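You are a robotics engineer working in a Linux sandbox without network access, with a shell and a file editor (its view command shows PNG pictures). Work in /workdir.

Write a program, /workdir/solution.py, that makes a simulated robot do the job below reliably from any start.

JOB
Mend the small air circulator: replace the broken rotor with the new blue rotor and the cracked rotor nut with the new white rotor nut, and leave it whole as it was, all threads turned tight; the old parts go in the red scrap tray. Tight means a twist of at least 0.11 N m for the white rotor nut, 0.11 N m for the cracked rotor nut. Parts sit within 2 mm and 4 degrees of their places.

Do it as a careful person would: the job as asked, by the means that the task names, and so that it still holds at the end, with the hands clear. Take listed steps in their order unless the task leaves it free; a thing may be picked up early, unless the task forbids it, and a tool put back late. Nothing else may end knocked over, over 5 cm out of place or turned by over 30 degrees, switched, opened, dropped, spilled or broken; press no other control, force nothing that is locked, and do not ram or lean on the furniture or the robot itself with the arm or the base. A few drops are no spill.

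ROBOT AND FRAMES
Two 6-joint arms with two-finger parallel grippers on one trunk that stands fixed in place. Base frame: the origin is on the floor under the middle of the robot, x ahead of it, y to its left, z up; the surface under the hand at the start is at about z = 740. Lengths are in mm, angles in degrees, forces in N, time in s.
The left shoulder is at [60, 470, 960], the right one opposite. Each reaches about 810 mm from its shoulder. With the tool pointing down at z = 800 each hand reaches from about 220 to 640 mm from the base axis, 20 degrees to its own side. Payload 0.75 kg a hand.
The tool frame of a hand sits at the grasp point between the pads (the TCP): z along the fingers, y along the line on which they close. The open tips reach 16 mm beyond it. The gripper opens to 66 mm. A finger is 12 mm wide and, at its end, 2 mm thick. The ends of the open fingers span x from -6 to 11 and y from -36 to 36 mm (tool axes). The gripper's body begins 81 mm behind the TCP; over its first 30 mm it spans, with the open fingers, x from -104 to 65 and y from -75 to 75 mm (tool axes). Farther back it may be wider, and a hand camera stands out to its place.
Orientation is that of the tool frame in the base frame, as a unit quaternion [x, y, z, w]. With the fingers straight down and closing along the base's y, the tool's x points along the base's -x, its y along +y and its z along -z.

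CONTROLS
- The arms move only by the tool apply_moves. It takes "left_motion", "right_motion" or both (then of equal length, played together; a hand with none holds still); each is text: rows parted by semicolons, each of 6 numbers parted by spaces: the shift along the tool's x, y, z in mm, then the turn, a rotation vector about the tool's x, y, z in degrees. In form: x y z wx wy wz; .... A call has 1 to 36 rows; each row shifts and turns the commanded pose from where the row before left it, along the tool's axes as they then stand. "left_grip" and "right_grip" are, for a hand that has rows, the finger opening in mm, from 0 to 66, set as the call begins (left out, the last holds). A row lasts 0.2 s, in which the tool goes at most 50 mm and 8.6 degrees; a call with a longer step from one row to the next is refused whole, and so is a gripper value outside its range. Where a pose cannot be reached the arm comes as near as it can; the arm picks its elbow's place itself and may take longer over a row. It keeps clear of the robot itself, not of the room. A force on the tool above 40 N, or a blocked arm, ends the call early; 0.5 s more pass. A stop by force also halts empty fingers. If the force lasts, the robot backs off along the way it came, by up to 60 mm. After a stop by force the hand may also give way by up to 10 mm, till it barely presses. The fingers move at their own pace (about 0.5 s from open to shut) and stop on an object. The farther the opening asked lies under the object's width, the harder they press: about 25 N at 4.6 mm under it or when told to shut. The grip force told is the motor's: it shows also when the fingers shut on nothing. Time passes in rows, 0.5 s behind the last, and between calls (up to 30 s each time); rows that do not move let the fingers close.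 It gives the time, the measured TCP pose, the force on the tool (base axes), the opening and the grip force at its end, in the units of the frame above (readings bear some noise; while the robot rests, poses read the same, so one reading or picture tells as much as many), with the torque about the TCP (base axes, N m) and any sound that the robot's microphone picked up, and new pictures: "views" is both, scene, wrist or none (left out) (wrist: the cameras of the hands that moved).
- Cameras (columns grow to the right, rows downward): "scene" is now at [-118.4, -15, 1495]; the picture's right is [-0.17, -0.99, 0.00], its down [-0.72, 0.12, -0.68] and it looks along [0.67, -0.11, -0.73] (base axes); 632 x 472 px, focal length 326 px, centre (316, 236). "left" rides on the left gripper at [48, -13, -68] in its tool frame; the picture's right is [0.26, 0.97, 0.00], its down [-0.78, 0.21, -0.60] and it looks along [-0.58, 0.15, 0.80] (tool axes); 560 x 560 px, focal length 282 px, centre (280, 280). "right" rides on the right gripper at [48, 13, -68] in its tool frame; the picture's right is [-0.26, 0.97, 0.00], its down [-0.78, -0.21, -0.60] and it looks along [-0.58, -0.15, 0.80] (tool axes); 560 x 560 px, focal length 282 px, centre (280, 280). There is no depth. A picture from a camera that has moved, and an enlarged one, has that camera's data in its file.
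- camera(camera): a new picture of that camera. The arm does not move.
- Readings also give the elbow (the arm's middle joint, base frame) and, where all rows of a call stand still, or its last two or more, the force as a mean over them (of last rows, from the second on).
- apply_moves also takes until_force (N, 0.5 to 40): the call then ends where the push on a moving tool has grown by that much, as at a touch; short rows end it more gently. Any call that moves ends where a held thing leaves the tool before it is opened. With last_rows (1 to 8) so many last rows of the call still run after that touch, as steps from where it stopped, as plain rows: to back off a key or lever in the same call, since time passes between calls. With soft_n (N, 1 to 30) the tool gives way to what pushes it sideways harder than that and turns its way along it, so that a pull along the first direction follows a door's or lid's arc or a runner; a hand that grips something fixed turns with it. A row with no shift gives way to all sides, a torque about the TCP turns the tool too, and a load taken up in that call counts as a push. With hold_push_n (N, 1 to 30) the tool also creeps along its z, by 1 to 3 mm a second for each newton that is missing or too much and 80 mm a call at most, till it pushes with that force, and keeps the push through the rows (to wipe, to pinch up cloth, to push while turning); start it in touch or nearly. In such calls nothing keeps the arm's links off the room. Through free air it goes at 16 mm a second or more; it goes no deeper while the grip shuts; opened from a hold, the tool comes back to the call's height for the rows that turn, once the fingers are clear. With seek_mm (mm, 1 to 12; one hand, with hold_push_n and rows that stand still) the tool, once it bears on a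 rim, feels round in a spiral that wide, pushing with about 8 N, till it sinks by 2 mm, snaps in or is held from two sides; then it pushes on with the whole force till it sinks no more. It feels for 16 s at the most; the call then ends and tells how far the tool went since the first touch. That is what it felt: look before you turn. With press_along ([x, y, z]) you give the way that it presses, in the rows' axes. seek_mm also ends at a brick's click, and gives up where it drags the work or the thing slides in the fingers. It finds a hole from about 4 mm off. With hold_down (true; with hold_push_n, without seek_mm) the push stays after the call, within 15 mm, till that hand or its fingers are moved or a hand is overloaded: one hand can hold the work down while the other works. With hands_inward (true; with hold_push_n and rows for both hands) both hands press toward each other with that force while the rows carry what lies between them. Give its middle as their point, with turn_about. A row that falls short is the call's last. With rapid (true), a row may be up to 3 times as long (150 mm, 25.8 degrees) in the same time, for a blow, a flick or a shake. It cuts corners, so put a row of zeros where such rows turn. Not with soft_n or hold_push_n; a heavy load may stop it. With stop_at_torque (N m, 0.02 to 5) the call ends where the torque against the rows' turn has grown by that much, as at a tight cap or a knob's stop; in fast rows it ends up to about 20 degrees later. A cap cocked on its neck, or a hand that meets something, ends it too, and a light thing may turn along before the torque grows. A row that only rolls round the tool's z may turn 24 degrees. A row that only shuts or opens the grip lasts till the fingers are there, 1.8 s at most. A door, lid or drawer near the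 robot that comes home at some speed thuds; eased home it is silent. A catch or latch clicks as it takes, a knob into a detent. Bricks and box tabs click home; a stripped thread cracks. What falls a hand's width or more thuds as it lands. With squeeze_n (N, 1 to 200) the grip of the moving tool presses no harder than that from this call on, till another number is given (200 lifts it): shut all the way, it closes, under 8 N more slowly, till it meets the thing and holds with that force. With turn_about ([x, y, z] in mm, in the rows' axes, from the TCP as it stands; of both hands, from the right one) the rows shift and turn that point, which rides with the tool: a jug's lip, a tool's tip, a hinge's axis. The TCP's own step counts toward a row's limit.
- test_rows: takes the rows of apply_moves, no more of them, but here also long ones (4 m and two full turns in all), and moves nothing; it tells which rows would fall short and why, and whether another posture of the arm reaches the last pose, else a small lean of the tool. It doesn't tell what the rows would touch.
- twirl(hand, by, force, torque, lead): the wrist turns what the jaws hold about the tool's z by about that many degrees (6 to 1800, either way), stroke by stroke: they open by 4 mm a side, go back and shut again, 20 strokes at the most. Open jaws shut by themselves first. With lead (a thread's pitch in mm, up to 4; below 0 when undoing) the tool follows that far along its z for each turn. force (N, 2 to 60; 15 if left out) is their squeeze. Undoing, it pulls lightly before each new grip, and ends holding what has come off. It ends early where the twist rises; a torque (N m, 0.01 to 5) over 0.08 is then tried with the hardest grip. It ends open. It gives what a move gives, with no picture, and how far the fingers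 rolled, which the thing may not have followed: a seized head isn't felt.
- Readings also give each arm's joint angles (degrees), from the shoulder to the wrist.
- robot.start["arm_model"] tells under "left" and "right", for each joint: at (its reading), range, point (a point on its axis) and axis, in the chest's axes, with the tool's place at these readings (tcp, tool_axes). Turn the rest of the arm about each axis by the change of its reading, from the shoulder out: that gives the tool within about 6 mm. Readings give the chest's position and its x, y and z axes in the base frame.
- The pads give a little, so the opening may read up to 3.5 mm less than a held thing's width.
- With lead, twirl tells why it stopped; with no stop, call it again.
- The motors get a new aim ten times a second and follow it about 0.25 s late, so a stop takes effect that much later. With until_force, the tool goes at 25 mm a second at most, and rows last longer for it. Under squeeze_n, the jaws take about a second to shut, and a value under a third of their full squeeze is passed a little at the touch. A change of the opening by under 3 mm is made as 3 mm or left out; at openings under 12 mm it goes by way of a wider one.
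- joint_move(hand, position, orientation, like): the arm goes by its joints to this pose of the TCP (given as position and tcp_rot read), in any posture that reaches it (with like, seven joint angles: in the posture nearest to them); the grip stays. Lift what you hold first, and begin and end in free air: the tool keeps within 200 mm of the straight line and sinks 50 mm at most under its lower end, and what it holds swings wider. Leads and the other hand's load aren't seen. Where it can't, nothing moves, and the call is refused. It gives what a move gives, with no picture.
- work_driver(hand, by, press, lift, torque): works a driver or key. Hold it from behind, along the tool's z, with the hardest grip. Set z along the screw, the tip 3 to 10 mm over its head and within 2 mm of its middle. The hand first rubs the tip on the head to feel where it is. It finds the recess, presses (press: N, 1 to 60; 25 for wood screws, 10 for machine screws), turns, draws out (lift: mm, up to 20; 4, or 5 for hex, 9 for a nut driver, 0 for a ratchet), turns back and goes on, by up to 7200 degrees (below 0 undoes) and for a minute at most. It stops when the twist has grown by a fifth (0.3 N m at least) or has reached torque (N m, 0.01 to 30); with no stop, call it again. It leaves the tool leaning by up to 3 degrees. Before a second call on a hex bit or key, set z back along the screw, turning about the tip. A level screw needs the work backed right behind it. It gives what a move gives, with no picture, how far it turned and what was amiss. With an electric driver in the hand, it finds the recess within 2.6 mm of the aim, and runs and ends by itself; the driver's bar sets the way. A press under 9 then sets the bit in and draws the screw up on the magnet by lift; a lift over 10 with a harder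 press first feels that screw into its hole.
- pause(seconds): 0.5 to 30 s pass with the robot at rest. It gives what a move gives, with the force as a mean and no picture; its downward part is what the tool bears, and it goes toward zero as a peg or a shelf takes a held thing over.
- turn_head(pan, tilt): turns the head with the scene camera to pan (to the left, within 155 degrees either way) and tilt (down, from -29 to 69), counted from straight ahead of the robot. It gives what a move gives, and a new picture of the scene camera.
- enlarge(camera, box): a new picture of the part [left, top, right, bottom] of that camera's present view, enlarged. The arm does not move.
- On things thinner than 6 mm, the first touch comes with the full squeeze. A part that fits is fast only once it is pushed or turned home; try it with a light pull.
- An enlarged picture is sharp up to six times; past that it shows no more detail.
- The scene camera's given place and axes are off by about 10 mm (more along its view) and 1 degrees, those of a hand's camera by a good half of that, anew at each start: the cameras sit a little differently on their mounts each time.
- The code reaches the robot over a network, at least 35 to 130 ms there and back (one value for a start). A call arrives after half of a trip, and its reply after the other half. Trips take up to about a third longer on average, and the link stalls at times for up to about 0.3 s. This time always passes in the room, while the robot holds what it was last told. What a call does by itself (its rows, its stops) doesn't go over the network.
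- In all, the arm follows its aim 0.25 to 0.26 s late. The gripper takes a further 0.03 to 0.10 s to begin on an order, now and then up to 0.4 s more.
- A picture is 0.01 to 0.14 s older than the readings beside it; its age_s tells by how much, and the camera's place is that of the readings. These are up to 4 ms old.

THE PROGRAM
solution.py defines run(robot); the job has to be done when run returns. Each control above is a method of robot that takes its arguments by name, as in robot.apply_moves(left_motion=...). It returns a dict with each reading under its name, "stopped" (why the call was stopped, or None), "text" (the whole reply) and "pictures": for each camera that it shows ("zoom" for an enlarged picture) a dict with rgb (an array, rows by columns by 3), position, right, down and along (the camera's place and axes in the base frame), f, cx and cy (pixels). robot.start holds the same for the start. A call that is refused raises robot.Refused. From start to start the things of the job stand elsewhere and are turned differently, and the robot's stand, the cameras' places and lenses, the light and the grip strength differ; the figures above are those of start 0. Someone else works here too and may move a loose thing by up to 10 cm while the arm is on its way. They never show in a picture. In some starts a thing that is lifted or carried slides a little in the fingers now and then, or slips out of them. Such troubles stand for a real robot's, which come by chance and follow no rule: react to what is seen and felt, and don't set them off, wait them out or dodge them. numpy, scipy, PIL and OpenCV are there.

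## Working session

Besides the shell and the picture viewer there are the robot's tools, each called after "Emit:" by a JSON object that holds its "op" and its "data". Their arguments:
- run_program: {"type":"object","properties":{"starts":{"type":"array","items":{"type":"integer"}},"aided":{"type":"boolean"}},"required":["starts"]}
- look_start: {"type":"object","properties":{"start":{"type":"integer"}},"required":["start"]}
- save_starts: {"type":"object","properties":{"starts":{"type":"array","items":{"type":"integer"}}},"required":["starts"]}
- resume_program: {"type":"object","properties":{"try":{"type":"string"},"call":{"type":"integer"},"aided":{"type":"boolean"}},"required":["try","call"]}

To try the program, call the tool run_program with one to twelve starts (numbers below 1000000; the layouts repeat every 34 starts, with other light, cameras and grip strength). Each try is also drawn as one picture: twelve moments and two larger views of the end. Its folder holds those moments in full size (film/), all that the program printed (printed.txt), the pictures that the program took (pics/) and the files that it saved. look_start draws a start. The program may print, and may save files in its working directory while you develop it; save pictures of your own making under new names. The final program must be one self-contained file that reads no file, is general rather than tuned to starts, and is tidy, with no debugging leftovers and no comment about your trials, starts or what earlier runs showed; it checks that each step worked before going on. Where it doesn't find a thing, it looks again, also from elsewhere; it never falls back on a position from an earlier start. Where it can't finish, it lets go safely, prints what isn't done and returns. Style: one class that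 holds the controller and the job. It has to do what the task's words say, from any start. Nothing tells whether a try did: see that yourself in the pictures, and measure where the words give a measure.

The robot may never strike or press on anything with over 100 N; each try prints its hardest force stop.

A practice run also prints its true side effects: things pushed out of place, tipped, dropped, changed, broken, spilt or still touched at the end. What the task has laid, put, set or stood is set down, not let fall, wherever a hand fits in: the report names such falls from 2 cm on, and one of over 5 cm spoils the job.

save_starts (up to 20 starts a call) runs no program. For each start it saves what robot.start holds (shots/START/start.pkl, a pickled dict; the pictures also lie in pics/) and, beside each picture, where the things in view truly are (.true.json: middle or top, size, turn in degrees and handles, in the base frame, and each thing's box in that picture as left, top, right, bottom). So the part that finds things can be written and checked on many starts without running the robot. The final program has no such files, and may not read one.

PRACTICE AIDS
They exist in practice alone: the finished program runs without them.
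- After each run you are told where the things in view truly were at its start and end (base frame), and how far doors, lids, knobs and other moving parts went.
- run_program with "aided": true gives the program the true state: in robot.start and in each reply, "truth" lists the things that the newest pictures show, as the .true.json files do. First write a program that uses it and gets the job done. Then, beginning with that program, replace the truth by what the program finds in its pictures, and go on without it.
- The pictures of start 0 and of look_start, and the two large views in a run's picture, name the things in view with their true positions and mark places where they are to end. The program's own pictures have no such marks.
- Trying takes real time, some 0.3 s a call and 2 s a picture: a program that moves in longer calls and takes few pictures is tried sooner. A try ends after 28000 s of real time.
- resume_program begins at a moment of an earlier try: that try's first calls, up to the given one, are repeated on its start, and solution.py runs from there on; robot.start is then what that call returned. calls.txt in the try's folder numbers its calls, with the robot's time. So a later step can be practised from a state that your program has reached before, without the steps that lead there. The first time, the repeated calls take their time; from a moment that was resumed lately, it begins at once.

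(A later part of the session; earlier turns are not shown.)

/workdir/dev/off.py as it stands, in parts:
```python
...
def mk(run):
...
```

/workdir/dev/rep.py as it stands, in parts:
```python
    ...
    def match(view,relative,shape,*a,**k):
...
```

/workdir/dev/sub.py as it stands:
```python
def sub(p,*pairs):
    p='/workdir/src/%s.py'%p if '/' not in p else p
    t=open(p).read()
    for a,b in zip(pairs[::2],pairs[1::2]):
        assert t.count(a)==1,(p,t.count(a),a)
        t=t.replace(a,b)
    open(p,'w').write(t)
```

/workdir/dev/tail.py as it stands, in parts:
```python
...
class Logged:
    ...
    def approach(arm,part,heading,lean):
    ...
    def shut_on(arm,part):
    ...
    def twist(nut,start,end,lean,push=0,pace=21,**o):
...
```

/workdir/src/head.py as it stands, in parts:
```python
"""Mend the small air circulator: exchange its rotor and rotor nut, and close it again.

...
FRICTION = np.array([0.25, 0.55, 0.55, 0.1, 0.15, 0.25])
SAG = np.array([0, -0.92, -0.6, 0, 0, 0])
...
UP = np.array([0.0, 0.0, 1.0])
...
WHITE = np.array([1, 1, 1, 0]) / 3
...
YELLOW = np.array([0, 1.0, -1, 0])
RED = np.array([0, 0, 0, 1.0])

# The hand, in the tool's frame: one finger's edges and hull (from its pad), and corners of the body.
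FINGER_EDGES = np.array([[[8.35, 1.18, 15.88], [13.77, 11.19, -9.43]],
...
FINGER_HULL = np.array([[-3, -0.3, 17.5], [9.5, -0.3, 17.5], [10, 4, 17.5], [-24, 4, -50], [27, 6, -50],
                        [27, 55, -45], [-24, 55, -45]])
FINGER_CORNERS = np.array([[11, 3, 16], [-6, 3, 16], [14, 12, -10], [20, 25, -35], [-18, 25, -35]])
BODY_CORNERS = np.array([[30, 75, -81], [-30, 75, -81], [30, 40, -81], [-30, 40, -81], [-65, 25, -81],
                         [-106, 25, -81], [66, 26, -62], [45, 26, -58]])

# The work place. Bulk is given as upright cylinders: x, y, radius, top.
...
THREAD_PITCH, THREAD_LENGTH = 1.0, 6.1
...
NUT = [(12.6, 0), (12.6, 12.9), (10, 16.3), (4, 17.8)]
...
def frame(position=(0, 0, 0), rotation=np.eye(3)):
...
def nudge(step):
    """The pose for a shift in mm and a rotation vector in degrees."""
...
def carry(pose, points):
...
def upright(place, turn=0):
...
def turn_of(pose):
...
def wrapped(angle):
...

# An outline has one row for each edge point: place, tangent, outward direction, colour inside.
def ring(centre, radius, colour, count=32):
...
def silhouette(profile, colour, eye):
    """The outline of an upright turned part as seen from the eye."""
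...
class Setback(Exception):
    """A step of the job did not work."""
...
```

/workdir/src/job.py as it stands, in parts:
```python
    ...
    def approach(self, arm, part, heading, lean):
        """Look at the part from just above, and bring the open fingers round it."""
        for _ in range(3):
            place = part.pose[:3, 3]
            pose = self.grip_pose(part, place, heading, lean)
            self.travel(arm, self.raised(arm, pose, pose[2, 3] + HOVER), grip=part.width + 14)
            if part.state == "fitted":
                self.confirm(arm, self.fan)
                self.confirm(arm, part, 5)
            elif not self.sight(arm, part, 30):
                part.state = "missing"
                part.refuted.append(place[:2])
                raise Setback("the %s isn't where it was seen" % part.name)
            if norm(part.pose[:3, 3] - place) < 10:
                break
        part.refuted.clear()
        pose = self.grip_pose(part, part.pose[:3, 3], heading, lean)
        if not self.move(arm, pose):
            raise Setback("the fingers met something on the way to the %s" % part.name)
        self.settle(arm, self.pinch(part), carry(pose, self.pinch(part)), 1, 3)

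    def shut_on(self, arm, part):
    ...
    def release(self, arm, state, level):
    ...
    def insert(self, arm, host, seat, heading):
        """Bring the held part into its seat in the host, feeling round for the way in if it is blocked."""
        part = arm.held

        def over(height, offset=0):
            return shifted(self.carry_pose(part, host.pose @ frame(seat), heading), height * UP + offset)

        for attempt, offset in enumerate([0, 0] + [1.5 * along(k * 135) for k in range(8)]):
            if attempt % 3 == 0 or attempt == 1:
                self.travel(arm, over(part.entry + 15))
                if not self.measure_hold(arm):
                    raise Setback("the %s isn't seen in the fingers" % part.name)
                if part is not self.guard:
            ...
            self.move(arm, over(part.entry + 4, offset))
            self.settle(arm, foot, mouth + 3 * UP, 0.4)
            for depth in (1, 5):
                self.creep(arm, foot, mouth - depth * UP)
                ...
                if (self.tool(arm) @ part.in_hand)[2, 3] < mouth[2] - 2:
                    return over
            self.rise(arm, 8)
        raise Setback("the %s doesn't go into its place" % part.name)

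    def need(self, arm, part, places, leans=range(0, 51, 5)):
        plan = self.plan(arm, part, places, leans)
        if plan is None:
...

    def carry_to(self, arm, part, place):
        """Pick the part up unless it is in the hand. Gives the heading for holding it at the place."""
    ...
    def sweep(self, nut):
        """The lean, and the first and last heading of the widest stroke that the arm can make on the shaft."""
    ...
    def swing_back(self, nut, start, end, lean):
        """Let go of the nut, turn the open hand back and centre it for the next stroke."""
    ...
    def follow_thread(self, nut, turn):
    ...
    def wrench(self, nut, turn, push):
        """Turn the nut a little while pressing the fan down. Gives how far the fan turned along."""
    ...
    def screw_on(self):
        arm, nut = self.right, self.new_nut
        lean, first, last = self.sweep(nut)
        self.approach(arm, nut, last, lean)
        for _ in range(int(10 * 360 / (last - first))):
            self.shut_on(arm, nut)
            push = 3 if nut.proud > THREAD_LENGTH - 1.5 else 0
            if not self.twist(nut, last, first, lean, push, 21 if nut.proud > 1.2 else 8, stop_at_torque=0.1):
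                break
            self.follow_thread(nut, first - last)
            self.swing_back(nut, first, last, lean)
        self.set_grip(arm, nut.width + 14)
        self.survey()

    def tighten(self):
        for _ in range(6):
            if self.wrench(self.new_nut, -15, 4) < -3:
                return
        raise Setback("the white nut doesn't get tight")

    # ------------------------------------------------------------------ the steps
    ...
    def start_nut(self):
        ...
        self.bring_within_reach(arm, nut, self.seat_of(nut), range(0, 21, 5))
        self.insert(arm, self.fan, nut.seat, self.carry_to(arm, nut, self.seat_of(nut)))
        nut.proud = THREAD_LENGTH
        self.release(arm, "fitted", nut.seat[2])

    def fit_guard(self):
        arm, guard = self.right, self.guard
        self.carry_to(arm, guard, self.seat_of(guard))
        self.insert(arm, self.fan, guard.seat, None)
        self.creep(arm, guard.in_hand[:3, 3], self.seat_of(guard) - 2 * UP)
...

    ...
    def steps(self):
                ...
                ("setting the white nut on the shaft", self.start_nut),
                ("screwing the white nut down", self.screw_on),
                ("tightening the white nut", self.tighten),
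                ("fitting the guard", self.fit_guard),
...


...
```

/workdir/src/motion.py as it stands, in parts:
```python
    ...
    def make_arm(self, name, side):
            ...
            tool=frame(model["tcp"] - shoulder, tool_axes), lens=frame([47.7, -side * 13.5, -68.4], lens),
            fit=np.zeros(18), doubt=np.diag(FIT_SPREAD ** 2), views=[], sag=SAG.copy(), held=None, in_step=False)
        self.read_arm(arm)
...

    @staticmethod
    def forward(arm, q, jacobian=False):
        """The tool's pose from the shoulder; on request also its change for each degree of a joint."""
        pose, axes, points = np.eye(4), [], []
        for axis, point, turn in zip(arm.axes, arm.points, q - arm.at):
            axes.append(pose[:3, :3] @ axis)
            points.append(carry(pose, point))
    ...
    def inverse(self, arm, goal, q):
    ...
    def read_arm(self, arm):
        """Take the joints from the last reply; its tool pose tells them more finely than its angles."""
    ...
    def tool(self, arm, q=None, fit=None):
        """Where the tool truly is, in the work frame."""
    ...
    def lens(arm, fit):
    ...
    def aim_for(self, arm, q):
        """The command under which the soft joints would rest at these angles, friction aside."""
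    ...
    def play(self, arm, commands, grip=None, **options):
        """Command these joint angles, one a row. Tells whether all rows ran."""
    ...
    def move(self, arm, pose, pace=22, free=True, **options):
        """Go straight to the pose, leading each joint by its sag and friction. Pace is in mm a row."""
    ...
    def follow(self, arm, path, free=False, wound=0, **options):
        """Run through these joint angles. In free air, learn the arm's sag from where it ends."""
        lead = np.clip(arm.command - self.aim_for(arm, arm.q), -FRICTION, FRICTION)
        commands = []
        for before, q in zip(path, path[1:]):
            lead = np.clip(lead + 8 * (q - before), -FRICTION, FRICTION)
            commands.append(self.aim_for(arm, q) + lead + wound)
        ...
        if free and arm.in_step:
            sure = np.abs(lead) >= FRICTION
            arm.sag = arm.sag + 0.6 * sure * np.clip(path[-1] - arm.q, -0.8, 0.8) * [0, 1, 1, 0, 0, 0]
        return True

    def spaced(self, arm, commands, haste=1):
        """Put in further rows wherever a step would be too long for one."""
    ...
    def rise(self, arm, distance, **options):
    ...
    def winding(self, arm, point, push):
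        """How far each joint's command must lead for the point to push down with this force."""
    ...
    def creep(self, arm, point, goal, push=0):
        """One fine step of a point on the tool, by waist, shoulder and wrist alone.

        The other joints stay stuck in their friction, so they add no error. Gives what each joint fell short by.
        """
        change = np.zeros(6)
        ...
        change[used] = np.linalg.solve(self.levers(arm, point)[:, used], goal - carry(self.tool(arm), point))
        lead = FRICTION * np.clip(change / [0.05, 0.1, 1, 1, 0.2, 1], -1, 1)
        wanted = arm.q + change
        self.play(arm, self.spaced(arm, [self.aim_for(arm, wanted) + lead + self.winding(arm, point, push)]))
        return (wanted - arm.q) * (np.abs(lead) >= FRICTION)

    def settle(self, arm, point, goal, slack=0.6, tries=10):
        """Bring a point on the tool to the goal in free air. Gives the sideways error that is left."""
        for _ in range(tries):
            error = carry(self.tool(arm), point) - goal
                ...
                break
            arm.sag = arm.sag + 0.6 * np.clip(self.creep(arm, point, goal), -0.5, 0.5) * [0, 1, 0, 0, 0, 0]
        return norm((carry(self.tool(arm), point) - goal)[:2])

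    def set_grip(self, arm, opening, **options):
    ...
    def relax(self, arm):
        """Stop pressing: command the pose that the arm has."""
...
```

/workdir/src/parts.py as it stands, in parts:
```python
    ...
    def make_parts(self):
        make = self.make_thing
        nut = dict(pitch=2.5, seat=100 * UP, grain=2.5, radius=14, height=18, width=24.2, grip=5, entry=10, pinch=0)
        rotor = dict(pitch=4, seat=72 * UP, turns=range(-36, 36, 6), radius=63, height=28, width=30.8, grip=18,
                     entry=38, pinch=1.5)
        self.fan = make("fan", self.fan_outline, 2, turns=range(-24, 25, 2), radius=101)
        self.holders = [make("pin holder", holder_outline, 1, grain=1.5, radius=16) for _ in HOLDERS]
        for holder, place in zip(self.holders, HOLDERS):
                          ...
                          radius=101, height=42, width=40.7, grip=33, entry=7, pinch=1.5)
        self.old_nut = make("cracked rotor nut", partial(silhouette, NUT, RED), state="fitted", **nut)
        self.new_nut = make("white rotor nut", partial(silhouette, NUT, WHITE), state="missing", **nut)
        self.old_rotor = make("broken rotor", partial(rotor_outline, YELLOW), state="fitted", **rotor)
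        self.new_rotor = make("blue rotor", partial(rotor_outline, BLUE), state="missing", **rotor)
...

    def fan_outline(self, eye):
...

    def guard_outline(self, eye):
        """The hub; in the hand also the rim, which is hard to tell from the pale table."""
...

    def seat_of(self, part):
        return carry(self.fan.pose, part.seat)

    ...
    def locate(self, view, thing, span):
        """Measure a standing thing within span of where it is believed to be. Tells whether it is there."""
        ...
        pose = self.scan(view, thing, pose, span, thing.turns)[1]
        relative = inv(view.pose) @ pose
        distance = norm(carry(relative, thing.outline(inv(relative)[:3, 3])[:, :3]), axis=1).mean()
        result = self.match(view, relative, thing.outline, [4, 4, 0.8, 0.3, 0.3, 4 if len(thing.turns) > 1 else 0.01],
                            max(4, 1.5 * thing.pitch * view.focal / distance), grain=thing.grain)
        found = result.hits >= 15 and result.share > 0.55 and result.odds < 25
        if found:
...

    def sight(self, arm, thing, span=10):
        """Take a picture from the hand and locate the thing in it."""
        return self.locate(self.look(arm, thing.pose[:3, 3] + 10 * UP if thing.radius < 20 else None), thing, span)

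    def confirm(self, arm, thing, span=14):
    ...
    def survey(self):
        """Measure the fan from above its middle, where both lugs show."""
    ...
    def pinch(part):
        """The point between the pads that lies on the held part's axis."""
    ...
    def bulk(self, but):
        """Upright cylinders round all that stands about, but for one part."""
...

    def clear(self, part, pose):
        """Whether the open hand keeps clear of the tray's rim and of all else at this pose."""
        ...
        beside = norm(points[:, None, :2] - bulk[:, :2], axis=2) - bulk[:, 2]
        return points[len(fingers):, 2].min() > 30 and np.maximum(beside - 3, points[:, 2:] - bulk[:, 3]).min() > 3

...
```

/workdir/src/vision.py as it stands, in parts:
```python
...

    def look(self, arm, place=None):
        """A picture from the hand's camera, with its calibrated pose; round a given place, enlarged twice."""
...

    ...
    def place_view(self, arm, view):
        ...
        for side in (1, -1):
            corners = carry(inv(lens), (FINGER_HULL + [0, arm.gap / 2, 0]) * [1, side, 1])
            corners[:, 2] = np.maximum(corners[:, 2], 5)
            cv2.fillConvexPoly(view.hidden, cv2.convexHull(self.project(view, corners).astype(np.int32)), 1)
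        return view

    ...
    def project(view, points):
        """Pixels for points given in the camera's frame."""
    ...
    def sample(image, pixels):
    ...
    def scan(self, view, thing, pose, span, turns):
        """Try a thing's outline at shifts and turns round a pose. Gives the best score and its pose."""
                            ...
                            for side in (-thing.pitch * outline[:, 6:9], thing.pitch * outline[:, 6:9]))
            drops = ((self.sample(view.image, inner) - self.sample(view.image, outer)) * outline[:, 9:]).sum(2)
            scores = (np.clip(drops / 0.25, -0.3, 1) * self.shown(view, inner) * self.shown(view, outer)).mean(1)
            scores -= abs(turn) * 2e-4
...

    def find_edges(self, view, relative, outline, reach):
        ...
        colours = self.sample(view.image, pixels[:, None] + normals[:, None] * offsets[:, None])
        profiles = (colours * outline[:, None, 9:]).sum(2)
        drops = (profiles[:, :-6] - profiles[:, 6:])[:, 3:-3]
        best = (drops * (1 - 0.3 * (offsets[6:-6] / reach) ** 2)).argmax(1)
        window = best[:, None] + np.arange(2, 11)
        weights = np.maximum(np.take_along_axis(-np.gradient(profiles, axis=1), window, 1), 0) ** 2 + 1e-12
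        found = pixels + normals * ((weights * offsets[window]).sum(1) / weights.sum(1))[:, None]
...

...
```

View /workdir/pics/m.png

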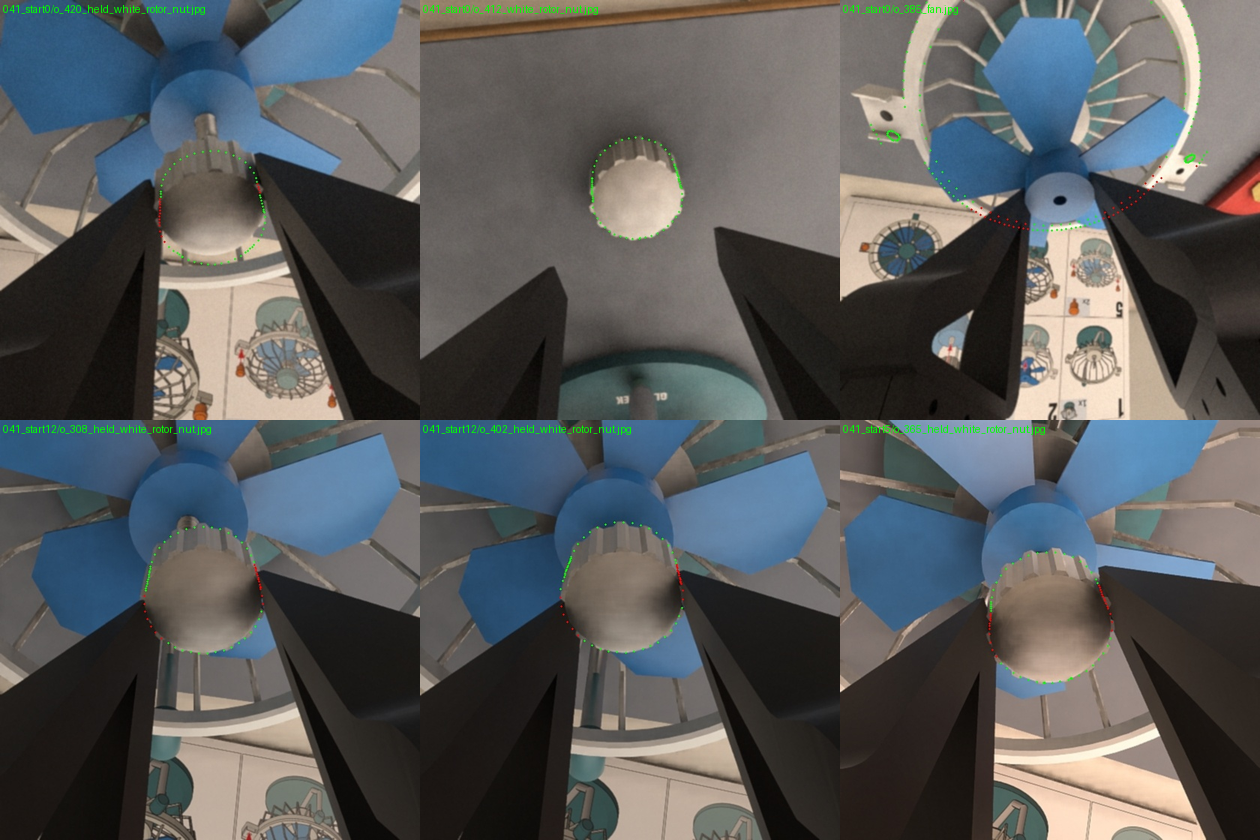

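```bash
cd /workdir && cat > dev/jl.py <<'EOF'
"""jl.py run first last: joint command minus joint, right arm"""
exec(open('/workdir/dev/off.py').read())
np.set_printoptions(precision=2,suppress=True,linewidth=200)
run,a,b=sys.argv[1],int(sys.argv[2]),int(sys.argv[3])
s,L=mk(run);arm=s.right;cmd=None
base=int(open('/workdir/runs/%s/calls.txt'%run).read().split('\n')[-2].split()[0])-len(L)+1
for i,(n,k,r,_) in enumerate(L):
    if 'right_position' not in r: continue
    q0=arm.q;s.now=r;s.read_arm(arm)
    if n=='joint_move' and k['hand']=='right': cmd=frame(np.array(k['position'])-arm.shoulder,Rotation.from_quat(k['orientation']).as_matrix())
    if 'right_motion' in k and cmd is not None:
        for row in k['right_motion'].split(';'): cmd=cmd@nudge(np.array(row.split(),float))
        if r['stopped']: cmd=s.forward(arm,arm.q)
        if a<=i+base<=b:
            c=s.inverse(arm,cmd,arm.q);print(i+base,k['right_motion'].count(';')+1,'dq',arm.q-q0,'lag',c-arm.q,r['right_wrist_force'],r['right_ft_torque'])
print(arm.q)
EOF
python3 dev/jl.py 041_start12 358 370;python3 dev/jl.py 041_start12 327 339; python3 dev/jl.py 041_start12 278 290
```

```text
358 3 dq [ 0.23  0.01  1.14 -0.22 -1.69  0.08] lag [ 0.29 -0.26 -0.69 -0.4   0.51  0.27] [0.2, -0.2, 1.4] [0.04, -0.08, 0.05]
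359 1 dq [ 0.06  0.49 -0.03 -0.06  0.27  0.07] lag [-0.4  -0.35 -1.19  0.06  0.46 -0.07] [-5.7, -2.1, -0.7] [0.01, -0.01, 0.07]
360 1 dq [ 0.    0.02  0.04  0.   -0.06 -0.  ] lag [-0.37 -0.29 -1.26  0.    0.55 -0.  ] [-5.9, -3.8, -0.3] [0.01, 0.01, 0.06]
361 1 dq [0. 0. 0. 0. 0. 0.] lag [-0.37 -0.32 -1.22  0.    0.51 -0.01] [-6.2, -2.4, -0.7] [0.0, -0.03, 0.04]
362 1 dq [0. 0. 0. 0. 0. 0.] lag [-0.37 -0.32 -1.22  0.    0.51 -0.01] [-6.6, -3.2, -0.6] [0.01, -0.05, 0.05]
363 1 dq [0. 0. 0. 0. 0. 0.] lag [-0.37 -0.32 -1.22  0.    0.51 -0.01] [-8.2, -3.7, -0.9] [-0.03, -0.05, 0.03]
364 1 dq [0. 0. 0. 0. 0. 0.] lag [-0.37 -0.32 -1.22  0.    0.51 -0.01] [-6.5, -3.6, 0.2] [-0.03, -0.02, 0.07]
365 1 dq [0. 0. 0. 0. 0. 0.] lag [-0.37 -0.32 -1.22  0.    0.51 -0.01] [-7.3, -3.2, -0.1] [0.01, -0.01, 0.06]
366 1 dq [0. 0. 0. 0. 0. 0.] lag [-0.37 -0.32 -1.22  0.    0.51 -0.01] [-6.3, -2.4, -1.6] [-0.02, -0.03, 0.03]
367 1 dq [0. 0. 0. 0. 0. 0.] lag [-0.37 -0.32 -1.22  0.    0.51 -0.01] [-6.0, -2.6, 0.0] [-0.04, -0.02, 0.0]
368 1 dq [-0. -0.  0.  0. -0.  0.] lag [-0.37 -0.32 -1.22  0.    0.51 -0.01] [-6.9, -3.2, 0.0] [-0.02, -0.03, 0.03]
369 1 dq [-0.03  0.24 -0.03  0.09 -0.35 -0.05] lag [-0.35 -0.04 -1.19 -0.08  0.66  0.05] [-4.8, -1.7, 0.9] [0.02, -0.08, 0.05]
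370 1 dq [-0.   -0.03  0.06 -0.   -0.03 -0.01] lag [-0.38  0.44 -1.28  0.    0.52  0.  ] [-4.5, -1.8, 4.8] [-0.09, 0.09, 0.03]
[25.72 43.17 51.41  3.05 92.98  0.51]
327 3 dq [ 0.32  3.74 -4.97 -0.57  3.93  0.34] lag [ 0.1   0.08 -2.08 -0.22  0.95  0.03] [-6.8, -3.5, 0.1] [0.07, -0.03, 0.09]
328 1 dq [-0.07  0.74 -0.03  0.22  0.19  0.1 ] lag [-0.38 -0.21 -1.43 -0.21  0.55 -0.11] [-7.3, -3.7, 0.4] [-0.01, -0.06, -0.01]
329 1 dq [-0.09  0.12 -0.09  0.11 -0.05  0.  ] lag [-0.39 -0.6  -1.37 -0.11  0.62 -0.01] [-2.0, -1.4, -1.2] [0.03, -0.02, 0.04]
330 1 dq [-0.23 -0.03  0.12  0.24 -0.01 -0.05] lag [-0.2  -0.85 -1.57 -0.24  0.73  0.04] [-1.7, -0.5, -1.6] [-0.06, 0.04, 0.04]
331 1 dq [ 0.    0.09 -0.35  0.02  0.37  0.02] lag [-0.31 -1.15 -1.11 -0.02  0.24 -0.03] [-3.4, -1.9, -2.2] [0.0, 0.0, 0.0]
332 1 dq [ 0.01 -0.05 -0.14  0.11  0.16  0.  ] lag [-0.34 -0.29 -1.32 -0.11  0.43 -0.01] [-7.3, -3.1, -1.1] [-0.02, -0.09, 0.04]
333 1 dq [-0.04 -0.1   0.15  0.06 -0.3  -0.06] lag [-0.35  0.08 -1.61 -0.06  0.88  0.05] [-4.3, -2.3, 1.2] [-0.05, 0.01, 0.0]
334 1 dq [ 0.03  0.36 -0.22 -0.08 -0.01  0.15] lag [-0.4  -0.19 -1.24  0.08  0.73 -0.15] [-4.1, -0.9, 1.2] [-0.06, 0.01, 0.05]
335 1 dq [-0.06  0.04 -0.58  0.06  0.88 -0.14] lag [-0.31 -0.88 -0.88 -0.06  0.07  0.13] [-3.0, -1.8, -0.3] [-0.02, 0.01, 0.06]
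336 1 dq [ 0.01  0.37 -0.09 -0.    0.19  0.12] lag [-0.35 -0.23 -1.36  0.01  0.47 -0.13] [-8.1, -3.4, -1.2] [0.02, -0.04, 0.01]
337 1 dq [ 0.04  0.01 -0.04 -0.05 -0.2   0.04] lag [-0.38 -1.09 -1.41  0.05  0.77 -0.04] [2.1, 1.0, -0.3] [-0.05, -0.02, 0.02]
338 1 dq [-0.12  0.19 -0.24  0.22  0.01 -0.04] lag [-0.24  0.01 -1.21 -0.22  0.61  0.03] [-2.5, -0.7, 0.5] [-0.05, 0.06, 0.04]
339 1 dq [ 0.01  0.17 -0.22 -0.08  0.19  0.17] lag [-0.35  0.42 -1.23  0.09  0.48 -0.17] [-6.7, -2.4, 5.0] [-0.1, 0.09, -0.05]
[25.72 43.17 51.41  3.05 92.98  0.51]
278 3 dq [-0.1   1.2   0.86  0.62 -1.44 -0.51] lag [-0.32 -0.3  -0.27 -0.3  -0.01 -0.11] [0.0, 0.5, 1.5] [-0.07, 0.05, -0.04]
279 1 dq [-0.03  0.29 -0.   -0.03  0.19  0.12] lag [-0.43 -0.42 -0.83  0.03  0.03 -0.12] [-2.8, -1.3, -0.6] [-0.04, 0.05, 0.03]
280 1 dq [-0.07  0.02 -0.15  0.12 -0.01 -0.02] lag [-0.36 -1.51 -0.68 -0.11 -0.1   0.01] [1.4, -0.3, -1.5] [-0.07, 0.06, 0.06]
281 1 dq [-0.05 -0.03  0.05  0.09  0.32  0.05] lag [-0.35 -1.14 -0.88 -0.08 -0.05 -0.06] [-1.5, -1.2, -1.5] [0.02, -0.03, 0.04]
282 1 dq [ 0.05 -0.01 -0.02 -0.09 -0.19  0.09] lag [-0.43 -1.14 -0.81  0.09 -0.2  -0.1 ] [-0.7, 0.4, -2.1] [-0.07, -0.05, 0.07]
283 1 dq [ 0.01  0.03 -0.04 -0.06 -0.23  0.01] lag [-0.41 -1.06 -0.79  0.06  0.21 -0.01] [2.5, 1.2, -0.4] [-0.06, 0.04, 0.09]
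284 1 dq [-0.01  0.02 -0.03  0.    0.01 -0.01] lag [-0.38 -1.12 -0.8   0.    0.4   0.  ] [1.5, 1.1, -1.3] [-0.03, -0.03, 0.04]
285 1 dq [0. 0. 0. 0. 0. 0.] lag [-0.38 -1.13 -0.83  0.    0.44 -0.  ] [2.2, 1.3, -1.4] [-0.04, -0.04, 0.04]
286 1 dq [0. 0. 0. 0. 0. 0.] lag [-0.38 -1.13 -0.83  0.    0.44 -0.  ] [3.1, 1.4, -0.7] [-0.03, -0.05, 0.05]
287 1 dq [0. 0. 0. 0. 0. 0.] lag [-0.38 -1.13 -0.83  0.    0.44 -0.  ] [2.5, 1.9, -1.7] [-0.02, -0.04, 0.06]
288 1 dq [0. 0. 0. 0. 0. 0.] lag [-0.38 -1.13 -0.83  0.    0.44 -0.  ] [1.8, 1.5, -2.2] [-0.04, -0.03, 0.07]
289 1 dq [-0.04  0.48 -0.03  0.2   0.23 -0.01] lag [-0.34 -0.42 -0.79 -0.2  -0.08  0.01] [-5.3, -1.8, -0.8] [-0.03, -0.06, 0.03]
290 1 dq [-0.1   0.45 -0.11 -0.07 -0.18 -0.05] lag [-0.31 -0.39 -0.72  0.07 -0.3   0.05] [-3.1, -1.5, 1.4] [-0.06, 0.02, 0.08]
[25.72 43.17 51.41  3.05 92.98  0.51]
```

```bash
cd /workdir && cat > /tmp/e.py <<'EOF'
exec(open('/workdir/dev/sub.py').read())
sub('head','''RED = np.array([0, 0, 0, 1.0])
''','''RED = np.array([0, 0, 0, 1.0])
ANY = np.zeros(4)
''')
sub('head','''# An outline has one''','''def contrast(inner, outer, colours):
    """By how much the inner samples have more of these colours; for ANY, by how much they differ at all."""
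    change = inner - outer
    return np.where(colours.any(-1), (change * colours).sum(-1), norm(change * (1.7 * WHITE + 1.5 * RED), axis=-1))


# An outline has one''')
sub('vision','''            drops = ((self.sample(view.image, inner) - self.sample(view.image, outer)) * outline[:, 9:]).sum(2)
''','''            drops = contrast(self.sample(view.image, inner), self.sample(view.image, outer), outline[:, 9:])
''','''        profiles = (colours * outline[:, None, 9:]).sum(2)
        drops = (profiles[:, :-6] - profiles[:, 6:])[:, 3:-3]
''','''        drops = contrast(colours[:, 3:-9], colours[:, 9:-3], outline[:, None, 9:])
        falls = contrast(colours[:, :-2], colours[:, 2:], outline[:, None, 9:])
''','''np.take_along_axis(-np.gradient(profiles, axis=1), window, 1), 0) ** 2 + 1e-12''','''np.take_along_axis(falls, window - 1, 1), 0) ** 2 + 1e-12''')
sub('parts','''        self.old_nut = make("cracked rotor nut", partial(silhouette, NUT, RED), state="fitted", **nut)
        self.new_nut = make("white rotor nut", partial(silhouette, NUT, WHITE), state="missing", **nut)
''','''        self.old_nut = make("cracked rotor nut", lambda eye: self.nut_outline(self.old_nut, RED, eye), state="fitted", **nut)
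        self.new_nut = make("white rotor nut", lambda eye: self.nut_outline(self.new_nut, WHITE, eye), state="missing", **nut)
''','''    def seat_of(self''','''    @staticmethod
    def nut_outline(nut, colour, eye):
        """In the hand's shade a nut's own colour doesn't stand out."""
        return silhouette(NUT, ANY if nut.state == "held" else colour, eye)

    def seat_of(self''')
EOF
python3 dev/rep.py '04[01]*' 'nut' > /tmp/a.txt; python3 /tmp/e.py; python3 dev/rep.py '04[01]*' 'nut' > /tmp/b.txt; paste <(grep held /tmp/a.txt | sed 's/ rotor nut//; s/  */ /g') <(grep held /tmp/b.txt| sed 's/.* nut//; s/  */ /g'); grep -v held /tmp/b.txt | grep -v '041_start5 [4-9]' | sed 's/  */ /g' | head -30
```

```text
041_start0 313 held cracked ok h28 s0.65 o1 [0.1 0.4 0. ] [-0.7 -0.3 0.4]	 ok h29 s0.67 o0 [0.1 0.5 0. ] [-0.4 -0.3 0.1]
041_start0 330 held cracked NO h8 s0.22 o0 [ 0. 0. -0.] [0. 0. 0.]	 ok h36 s0.82 o0 [-0.1 0.2 -0. ] [-0.3 -0.1 0.1]
041_start0 420 held white NO h16 s0.25 o1 [-0. 0. -0.] [0. 0. 0.]	 ok h36 s0.80 o0 [ 0.1 -0. -0. ] [ 0.8 -0.1 -0.2]
041_start0 425 held white NO h16 s0.33 o2 [-0. 0. -0.] [0. 0. 0.]	 ok h34 s0.76 o0 [ 0. 0.3 -0. ] [ 0.8 0. -0.3]
041_start0 430 held white NO h22 s0.41 o3 [-0. 0. -0.] [0. 0. 0.]	 ok h38 s0.83 o0 [ 0.1 0.1 -0. ] [ 0.8 -0.2 -0.2]
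041_start0 435 held white NO h16 s0.30 o3 [-0. 0. -0.] [0. 0. 0.]	 ok h33 s0.75 o0 [ 0. 0.6 -0. ] [ 1. 0. -0.5]
041_start12 207 held cracked ok h31 s0.72 o0 [0.1 1.1 0. ] [-0.1 -0.2 0.4]	 ok h31 s0.72 o0 [0.1 1.2 0. ] [ 0.1 -0.1 0.2]
041_start12 224 held cracked NO h9 s0.19 o1 [-0. -0. 0.] [0. 0. 0.]	 ok h33 s0.75 o1 [-0.1 -0.2 0. ] [-1.9 -0.2 0.9]
041_start12 308 held white ok h28 s0.64 o0 [-0. -0.5 -0. ] [-1.4 -0. 0.3]	 ok h36 s0.72 o1 [ 0.1 -0.3 -0.2] [-0.1 -0.4 -1.4]
041_start12 325 held white ok h28 s0.61 o1 [-0.3 -1. 0. ] [ 1.6 0.1 -2.1]	 ok h37 s0.71 o1 [ 0.1 0. -0.1] [ 1.1 -0.4 -1.3]
041_start12 356 held white ok h31 s0.66 o0 [ 0. -0.2 0. ] [ 0. -0. -0.]	 ok h33 s0.73 o0 [-0. -1.2 -0.1] [-0.4 -0.2 0.3]
041_start12 402 held white ok h31 s0.66 o0 [-0.1 -0.7 0. ] [0. 0.1 0. ]	 ok h36 s0.78 o0 [ 0.1 -1.4 -0.1] [-0.3 -0.3 0.4]
041_start12 447 held white ok h31 s0.67 o0 [ 0.1 -0.6 -0.1] [-0. -0.2 0. ]	 ok h33 s0.72 o0 [ 0.1 -0.7 -0.1] [ 0. -0.2 -0. ]
041_start12 467 held white ok h36 s0.72 o2 [ 0.3 -0.3 -0.3] [ 0.7 -0.7 1.3]	 ok h35 s0.70 o1 [ 0. -1. -0.1] [ 1.2 -0.2 0.4]
041_start12 484 held white ok h36 s0.71 o1 [ 0.2 -0. -0.2] [-0.4 -0.4 0.7]	 ok h35 s0.70 o0 [-0. -0.2 0.1] [ 0.4 0.2 -0.3]
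041_start12 490 held white ok h36 s0.71 o0 [0.1 0.2 0. ] [-0. -0. 0.3]	 ok h36 s0.71 o1 [-0.2 -0. 0.2] [ 0.7 0.5 -0.8]
041_start12 496 held white ok h38 s0.75 o0 [-0. -0.4 0.1] [ 0.2 0.1 -0.2]	 ok h40 s0.77 o0 [ 0.1 -0.1 0.1] [ 0.4 0.1 -0.4]
041_start5 248 held cracked ok h27 s0.68 o3 [-0. -0.3 -0. ] [-3.4 -0.1 -0.9]	 ok h27 s0.68 o3 [-0.1 0.2 -0. ] [-3.2 -0.1 -1.1]
041_start5 265 held cracked NO h1 s0.02 o0 [-0. -0. -0.] [0. 0. 0.]	 ok h34 s0.77 o0 [-0.2 -0.2 0. ] [-0.6 0.2 0.3]
041_start5 365 held white ok h34 s0.71 o0 [ 0. 0.9 -0. ] [0.1 0. 0.8]	 ok h27 s0.66 o0 [-0. 0.4 -0. ] [ 0.4 -0.2 0.4]
041_start5 372 held white ok h34 s0.76 o0 [ 0.1 0.3 -0. ] [ 0.1 -0.1 -0.2]	 ok h35 s0.80 o0 [ 0. 0.3 -0. ] [ 0.5 -0.2 -0.9]
041_start9 214 held cracked ok h29 s0.72 o1 [ 0. -0.3 0. ] [ 1.2 -0.1 -0.6]	 ok h28 s0.74 o1 [ 0. -0.3 0. ] [ 1.4 -0.1 -1. ]
041_start9 234 held cracked NO h5 s0.12 o2 [-0. -0. 0.] [0. 0. 0.]	 ok h37 s0.86 o2 [ 0. -0.4 0. ] [-0.8 -0.1 2.3]
041_start0 232 cracked rotor nut ok h57 s0.85 o2 [ 0.7 1.2 101.2] y0.4 t0.0
041_start0 245 cracked rotor nut ok h46 s0.70 o1 [ 1.3 2. 100.7] y0.7 t0.0
041_start0 321 cracked rotor nut ok h51 s0.76 o2 [-157.3 225.3 1. ] y-98.8 t0.0
041_start0 412 white rotor nut ok h49 s0.71 o0 [-144.1 2.2 0. ] y0.0 t0.1
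041_start12 137 cracked rotor nut ok h48 s0.72 o3 [ -0.9 0.3 101.3] y7.3 t0.0
041_start12 148 cracked rotor nut ok h39 s0.58 o1 [ 0.7 0.9 100.8] y0.1 t0.0
041_start12 215 cracked rotor nut ok h50 s0.75 o2 [-154.9 224.5 1.1] y-103.0 t0.0
041_start12 298 white rotor nut ok h52 s0.78 o0 [ -20.8 -162.2 -0.3] y-0.0 t0.0
041_start5 166 cracked rotor nut ok h44 s0.66 o2 [ 0.3 -1.3 101.2] y-2.4 t0.0
041_start5 180 cracked rotor nut ok h48 s0.72 o2 [ 1.6 0.7 101.2] y-2.0 t0.0
041_start5 256 cracked rotor nut ok h45 s0.67 o2 [-153.7 135.1 0.9] y-113.1 t0.0
041_start5 356 white rotor nut ok h52 s0.78 o0 [-166.6 -64.7 0. ] y0.0 t0.0
041_start5 378 white rotor nut ok h48 s0.72 o1 [ -2. 0.4 107. ] y1.8 t0.0
041_start5 391 white rotor nut ok h53 s0.79 o0 [ -2.5 1.2 106. ] y1.8 t0.0
041_start9 142 cracked rotor nut ok h47 s0.70 o3 [ -2. -0.3 101.3] y0.2 t0.0
041_start9 156 cracked rotor nut ok h46 s0.69 o2 [ 0.2 0.9 101.2] y0.0 t0.0
041_start9 222 cracked rotor nut ok h59 s0.88 o1 [-153.7 185.5 0.9] y-107.2 t0.0
```

```bash
cd /workdir && grep -h -B2 -A3 'NOLOC fan' runs/041_start0/out.txt | sed 's/lag \[[^]]*\]//; s/  */ /g; s/\[ /[/g' | cut -c1-170 | head -12; python3 dev/rep.py '041_start0' fan >/dev/null; python3 mont.py 3 0.7 pics/r_041_start0_300.jpg $(ls runs/041_start5/o_243_*.jpg runs/041_start12/o_309_*.jpg)
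```

```text
 shut 297 pt [1.9 2. 115.9] F [0.3 0.6 -0.8] Mz -0.06 gap 24.4
 tw 298 270 p6.1 [0.8 -0.6 10. ] Mz -0.06 
 300 NOLOC fan h64 s0.52 o1 [1.6 1.3 -0.1] y-23.2 t0.2 T [1, 1, 0] y1 t0
 shut 305 pt [0.9 2.2 115.4] F [5.3 2.5 -0.5] Mz -0.07 gap 24.0
 tw 306 270 p6.1 [0.7 -0.4 9.8] Mz -0.01 
 308 loc fan h64 s0.72 o1 [1.7 1.7 -0.1] y5.9 t0.2 T [1, 1, 0] y1 t0
--
 shut 379 pt [48.6 175.6 20.9] F [-2.4 -1.3 0.4] Mz 0.07 gap 30.5
 384 hold blue rotor h114 s0.99 o5 d [-0.4 0.8 -1.4] [3.1 -0. 5.9] [1.4 0.5 119.5] y-16.7 t0.4 T [1, -3, 119] y5 t1
 385 NOLOC fan h67 s0.48 o1 [1.5 1.3 0.4] y8.1 t0.2 T [1, 1, 0] y1 t0
 SETBACK 385 []
While fitting the blue rotor: the fan isn't seen where it should be.
```

View /workdir/pics/m.png

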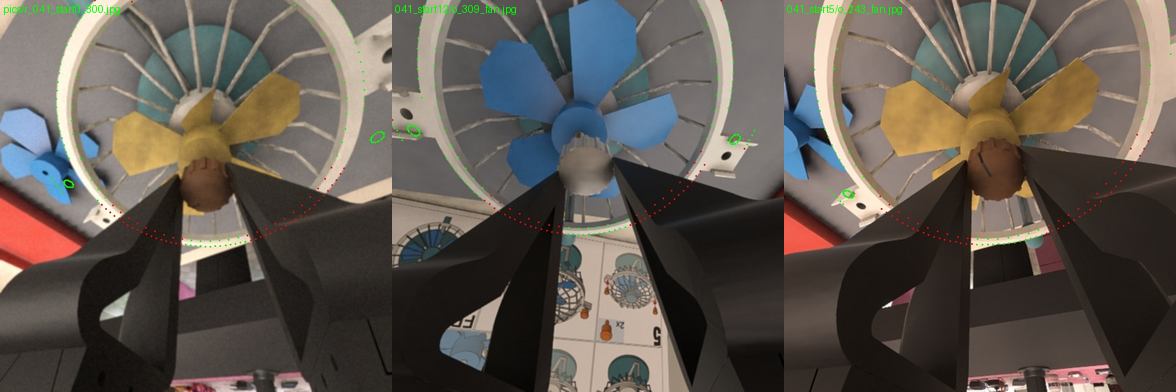

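```bash
cd /workdir && cat > /tmp/e.py <<'EOF'
exec(open('/workdir/dev/sub.py').read())
sub('head','''BODY_CORNERS = np.array([[30, 75, -81], [-30, 75, -81], [30, 40, -81], [-30, 40, -81], [-65, 25, -81],
                         [-106, 25, -81], [66, 26, -62], [45, 26, -58]])
''','''BODY_CORNERS = np.array([[x, y, -81] for x in (-30, -10, 10, 30) for y in (35, 55, 75)]
                        + [[x, y, -81] for x in (-65, -85, -106) for y in (8, 25)]
                        + [[66, 26, -62], [66, 8, -62], [45, 26, -58]])
''')
sub('motion','''sag=SAG.copy(), held=None, in_step=False)''','''sag=SAG.copy(), friction=FRICTION.copy(),
            held=None, in_step=False)''',
'''        lead = np.clip(arm.command - self.aim_for(arm, arm.q), -FRICTION, FRICTION)
''','''        lead = np.clip(arm.command - self.aim_for(arm, arm.q), -arm.friction, arm.friction)
''','''(q - before), -FRICTION, FRICTION)''','''(q - before), -arm.friction, arm.friction)''',
'''            sure = np.abs(lead) >= FRICTION
''','''            sure = np.abs(lead) >= arm.friction
''','''        The other joints stay stuck in their friction, so they add no error. Gives what each joint fell short by.
''','''        The other joints stay stuck in their friction, so they add no error. Gives the change that was asked of
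        each joint, where it was large enough to be led by the whole friction.
''','''        lead = FRICTION * np.clip(change / [0.05, 0.1, 1, 1, 0.2, 1], -1, 1)
        wanted = arm.q + change
        self.play(arm, self.spaced(arm, [self.aim_for(arm, wanted) + lead + self.winding(arm, point, push)]))
        return (wanted - arm.q) * (np.abs(lead) >= FRICTION)
''','''        share = np.clip(change / [0.03, 0.08, 1, 1, 0.1, 1], -1, 1)
        command = self.aim_for(arm, arm.q + change) + share * arm.friction + self.winding(arm, point, push)
        self.play(arm, self.spaced(arm, [command]))
        return change * (np.abs(share) == 1)
''','''        """Bring a point on the tool to the goal in free air. Gives the sideways error that is left."""
''','''        """Bring a point on the tool to the goal in free air, learning what it takes to move each joint either way."""
''','''            arm.sag = arm.sag + 0.6 * np.clip(self.creep(arm, point, goal), -0.5, 0.5) * [0, 1, 0, 0, 0, 0]
        return norm((carry(self.tool(arm), point) - goal)[:2])
''','''            before = arm.q
            asked = self.creep(arm, point, goal)
            way = np.sign(asked)
            short = way * (before + asked - arm.q)
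            short = np.clip(np.where(short > 0.8 * np.abs(asked), np.maximum(short, FRICTION / 2), short), -0.5, 0.5)
            arm.sag = arm.sag + 0.35 * short * way
            arm.friction = np.clip(arm.friction + 0.35 * short, FRICTION / 2, FRICTION + 0.4)
        return carry(self.tool(arm), point) - goal
''')
sub('vision','''    def look(self''','''    def hide(self, view, points):
        """Leave out of the view all that lies behind the hull of these points, given in the camera's frame."""
        points = np.c_[points[:, :2], np.maximum(points[:, 2], 5)]
        cv2.fillConvexPoly(view.hidden, cv2.convexHull(self.project(view, points).astype(np.int32)), 1)

    def look(self''','''            corners = carry(inv(lens), (FINGER_HULL + [0, arm.gap / 2, 0]) * [1, side, 1])
            corners[:, 2] = np.maximum(corners[:, 2], 5)
            cv2.fillConvexPoly(view.hidden, cv2.convexHull(self.project(view, corners).astype(np.int32)), 1)
''','''            self.hide(view, carry(inv(lens), (FINGER_HULL + [0, arm.gap / 2, 0]) * [1, side, 1]))
''')
sub('parts','''grain=2.5, radius=14''','''grain=3, radius=14''',
'''        self.fan = make("fan", self.fan_outline, 2, turns=range(-24, 25, 2), radius=101)
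''','''        self.fan = make("fan", self.fan_outline, 2, radius=101)
        self.lugs = make("lugs", self.lug_outline, 1.5)
''','''    def guard_outline(''','''    def lug_outline(self, eye):
        rows = self.fan_outline(eye)
        return rows[norm(rows[:, :2], axis=1) > 83]

    def guard_outline(''','''        relative = inv(view.pose) @ pose
        distance = norm(carry(relative, thing.outline(inv(relative)[:3, 3])[:, :3]), axis=1).mean()
        result = self.match(view, relative, thing.outline, [4, 4, 0.8, 0.3, 0.3, 4 if len(thing.turns) > 1 else 0.01],
                            max(4, 1.5 * thing.pitch * view.focal / distance), grain=thing.grain)
        found =''','''        result = self.refine(view, thing, pose, len(thing.turns) > 1)
        if thing is self.fan:
            score, pose = self.scan(view, self.lugs, view.pose @ result.pose, 0, range(-35, 36))
            if score > 0.3:
                result = self.refine(view, thing, upright(np.r_[pose[:2, 3], 0], turn_of(pose)), True)
        found =''','''    def sight(self, arm, thing, span=10):
        """Take a picture from the hand and locate the thing in it."""
        return self.locate(self.look(arm, thing.pose[:3, 3] + 10 * UP if thing.radius < 20 else None), thing, span)
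''','''    def refine(self, view, thing, pose, turning):
        relative = inv(view.pose) @ pose
        distance = norm(carry(relative, thing.outline(inv(relative)[:3, 3])[:, :3]), axis=1).mean()
        return self.match(view, relative, thing.outline, [4, 4, 0.8, 0.3, 0.3, 4 if turning else 0.01],
                          max(4, 1.5 * thing.pitch * view.focal / distance), grain=thing.grain)

    def sight(self, arm, thing, span=10):
        """Take a picture from the hand and locate the thing in it."""
        view = self.look(arm, thing.pose[:3, 3] + 10 * UP if thing.radius < 20 else None)
        if arm.held:
            relative = inv(self.lens(arm, arm.fit)) @ arm.held.in_hand
            self.hide(view, carry(relative, arm.held.outline(inv(relative)[:3, 3])[:, :3]))
        return self.locate(view, thing, span)
''','''    def clear(self, part, pose):''','''    def clear(self, part, pose, margin=6):''',
'''np.maximum(beside - 3, points[:, 2:] - bulk[:, 3]).min() > 3''','''np.maximum(beside - 2, points[:, 2:] - bulk[:, 3]).min() > margin''')
sub('job','''        if not self.move(arm, pose):
            raise Setback("the fingers met something on the way to the %s" % part.name)
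        self.settle(arm, self.pinch(part), carry(pose, self.pinch(part)), 1, 3)
''','''        if part.level < 50 and not self.clear(part, pose, 3):
            raise Setback("there is no room for the hand at the %s" % part.name)
        if not self.move(arm, pose) or norm(self.settle(arm, self.pinch(part), carry(pose, self.pinch(part)), 1, 4)) > 4:
            raise Setback("the fingers met something on the way to the %s" % part.name)
''','''            self.settle(arm, foot, mouth + 3 * UP, 0.4)
''','''            self.settle(arm, foot, mouth + 3 * UP, 0.5, 8)
''','''                    return over
            self.rise(arm, 8)
''','''                    return over
            if self.holds_fast(arm):
                return over
''','''    def need(self''','''    def holds_fast(self, arm):
        """Pull lightly on the held part. Tells whether it stayed; otherwise the hand is a little higher now."""
        low = self.tool(arm)[2, 3]
        self.rise(arm, 8)
        if self.tool(arm)[2, 3] > low + 3.5:
            return False
        self.relax(arm)
        return True

    def need(self''','''        arm, nut = self.right, self.new_nut
        lean, first, last = self.sweep(nut)
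        self.approach(arm, nut, last, lean)
        for _ in range(int(10 * 360 / (last - first))):
            self.shut_on(arm, nut)
            push = 3 if nut.proud > THREAD_LENGTH - 1.5 else 0
            if not self.twist(nut, last, first, lean, push, 21 if nut.proud > 1.2 else 8, stop_at_torque=0.1):
                break
            self.follow_thread(nut, first - last)
            self.swing_back(nut, first, last, lean)
        self.set_grip(arm, nut.width + 14)
        self.survey()

    def tighten(self):
        for _ in range(6):
            if self.wrench(self.new_nut, -15, 4) < -3:
                return
        raise Setback("the white nut doesn't get tight")
''','''        """Run the white nut down, the last turn in short steps, till its twist shows that it bears on the rotor."""
        arm, nut = self.right, self.new_nut
        lean, first, last = self.sweep(nut)
        self.approach(arm, nut, last, lean)
        for _ in range(int(9 * 360 / (last - first))):
            self.shut_on(arm, nut)
            if nut.proud - (last - first) / 360 * THREAD_PITCH > 0.6:
                self.twist(nut, last, first, lean)
                self.follow_thread(nut, first - last)
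            elif self.feel_down(nut, last, first, lean):
                self.relax(arm)
                self.set_grip(arm, nut.width + 14)
                return
            self.swing_back(nut, first, last, lean)
        raise Setback("the white nut doesn't reach the end of its thread")

    def feel_down(self, nut, start, end, lean):
        """Make a stroke in short steps. Tells whether the twist rose."""
        headings, twists = np.linspace(start, end, int((start - end) / 15) + 1), []
        for before, after in zip(headings, headings[1:]):
            self.twist(nut, before, after, lean, 5, pace=8)
            self.follow_thread(nut, after - before)
            twists.append(self.now["right_ft_torque"][2])
            if twists[-1] > nut.idle_twist + 0.2:
                return True
        return False

    def tighten(self):
        """The nut is tight once it drags the fan round on its base, which takes about twice the twist asked for."""
        self.survey()
        before = turn_of(self.fan.pose)
        self.screw_on()
        self.survey()
        for _ in range(4):
            if wrapped(turn_of(self.fan.pose) - before) < -4:
                return
            self.wrench(self.new_nut, -15, 5)
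        raise Setback("the white nut doesn't get tight")
''','''        self.insert(arm, self.fan, nut.seat, self.carry_to(arm, nut, self.seat_of(nut)))
        nut.proud = THREAD_LENGTH
        self.release(arm, "fitted", nut.seat[2])
''','''        heading = self.carry_to(arm, nut, self.seat_of(nut))
        self.insert(arm, self.fan, nut.seat, heading)
        nut.pose = self.tool(arm) @ nut.in_hand
        self.twist(nut, heading, heading - 40, nut.lean, 3, pace=8)
        if not self.holds_fast(arm):
            raise Setback("the white nut doesn't take the thread")
        nut.proud, nut.idle_twist = THREAD_LENGTH - 40 / 360 * THREAD_PITCH, 0.08
        self.release(arm, "fitted", nut.seat[2])
''','''                ("screwing the white nut down", self.screw_on),
''','','''        self.carry_to(arm, guard, self.seat_of(guard))
''','''        if arm.held is not guard:
            self.survey()
        self.carry_to(arm, guard, self.seat_of(guard))
''')
EOF
python3 /tmp/e.py; python3 dev/rep.py '041*' fan | sed 's/  */ /g' | awk '{print $1,$2,$4,$5,$6,$(NF-1)}' | grep -v 'start5 [4-9]' | sed 's/041_//' | paste - - - 
```

```text
start0 48 ok h41 s1.00 y0.2	start0 90 ok h63 s0.95 y-0.4	start0 146 ok h62 s0.95 y0.3
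start0 213 ok h117 s0.98 y0.6	start0 229 ok h136 s0.84 y0.6	start0 231 ok h114 s0.83 y0.4
start0 242 ok h123 s0.83 y0.6	start0 244 ok h106 s0.84 y0.5	start0 300 NO h60 s0.50 y-24.1
start0 308 NO h65 s0.53 y-22.3	start0 338 ok h97 s0.81 y1.3	start0 385 NO h66 s0.47 y8.1
start0 388 NO h69 s0.54 y1.1	start0 391 ok h73 s0.59 y1.2	start12 48 ok h38 s1.00 y0.1
start12 79 ok h59 s0.97 y0.2	start12 120 ok h113 s1.00 y-0.0	start12 134 ok h124 s0.84 y-0.1
start12 136 ok h105 s0.85 y-0.1	start12 145 ok h116 s0.83 y-0.0	start12 147 ok h90 s0.88 y-0.0
start12 202 NO h60 s0.52 y-22.7	start12 232 ok h99 s0.90 y-0.2	start12 277 ok h70 s0.59 y-0.3
start12 309 ok h91 s0.99 y3.5	start12 326 ok h90 s0.88 y3.5	start12 357 ok h94 s0.92 y3.5
start12 403 ok h93 s0.94 y3.5	start12 448 ok h92 s0.93 y3.5	start12 468 ok h89 s0.97 y3.5
start12 485 NO h30 s0.26 y11.0	start12 491 NO h26 s0.21 y14.4	start12 497 NO h28 s0.28 y1.0
start5 105 ok h51 s0.98 y-0.2	start5 148 ok h107 s1.00 y-2.5	start5 163 ok h122 s0.88 y-2.3
start5 165 ok h95 s0.88 y-2.4	start5 177 ok h111 s0.86 y-1.8	start5 179 ok h96 s0.89 y-2.0
start5 243 ok h53 s0.72 y-2.1	start5 273 ok h95 s0.90 y1.8	start5 335 ok h69 s0.64 y1.7
start5 366 ok h85 s0.88 y1.8	start5 377 ok h108 s0.86 y1.8	start5 388 ok h110 s0.85 y1.8
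start5 390 ok h99 s0.88 y1.8	start9 48 ok h36 s1.00 y-0.0	start9 87 ok h50 s0.94 y0.2
start9 123 ok h102 s1.00 y0.1	start9 139 ok h120 s0.90 y0.0	start9 141 ok h93 s0.95 y0.2
start9 153 ok h91 s0.88 y-0.0	start9 155 ok h91 s0.88 y0.0	start9 209 ok h71 s0.99 y0.0
start9 242 ok h68 s1.00 y-0.2		
```

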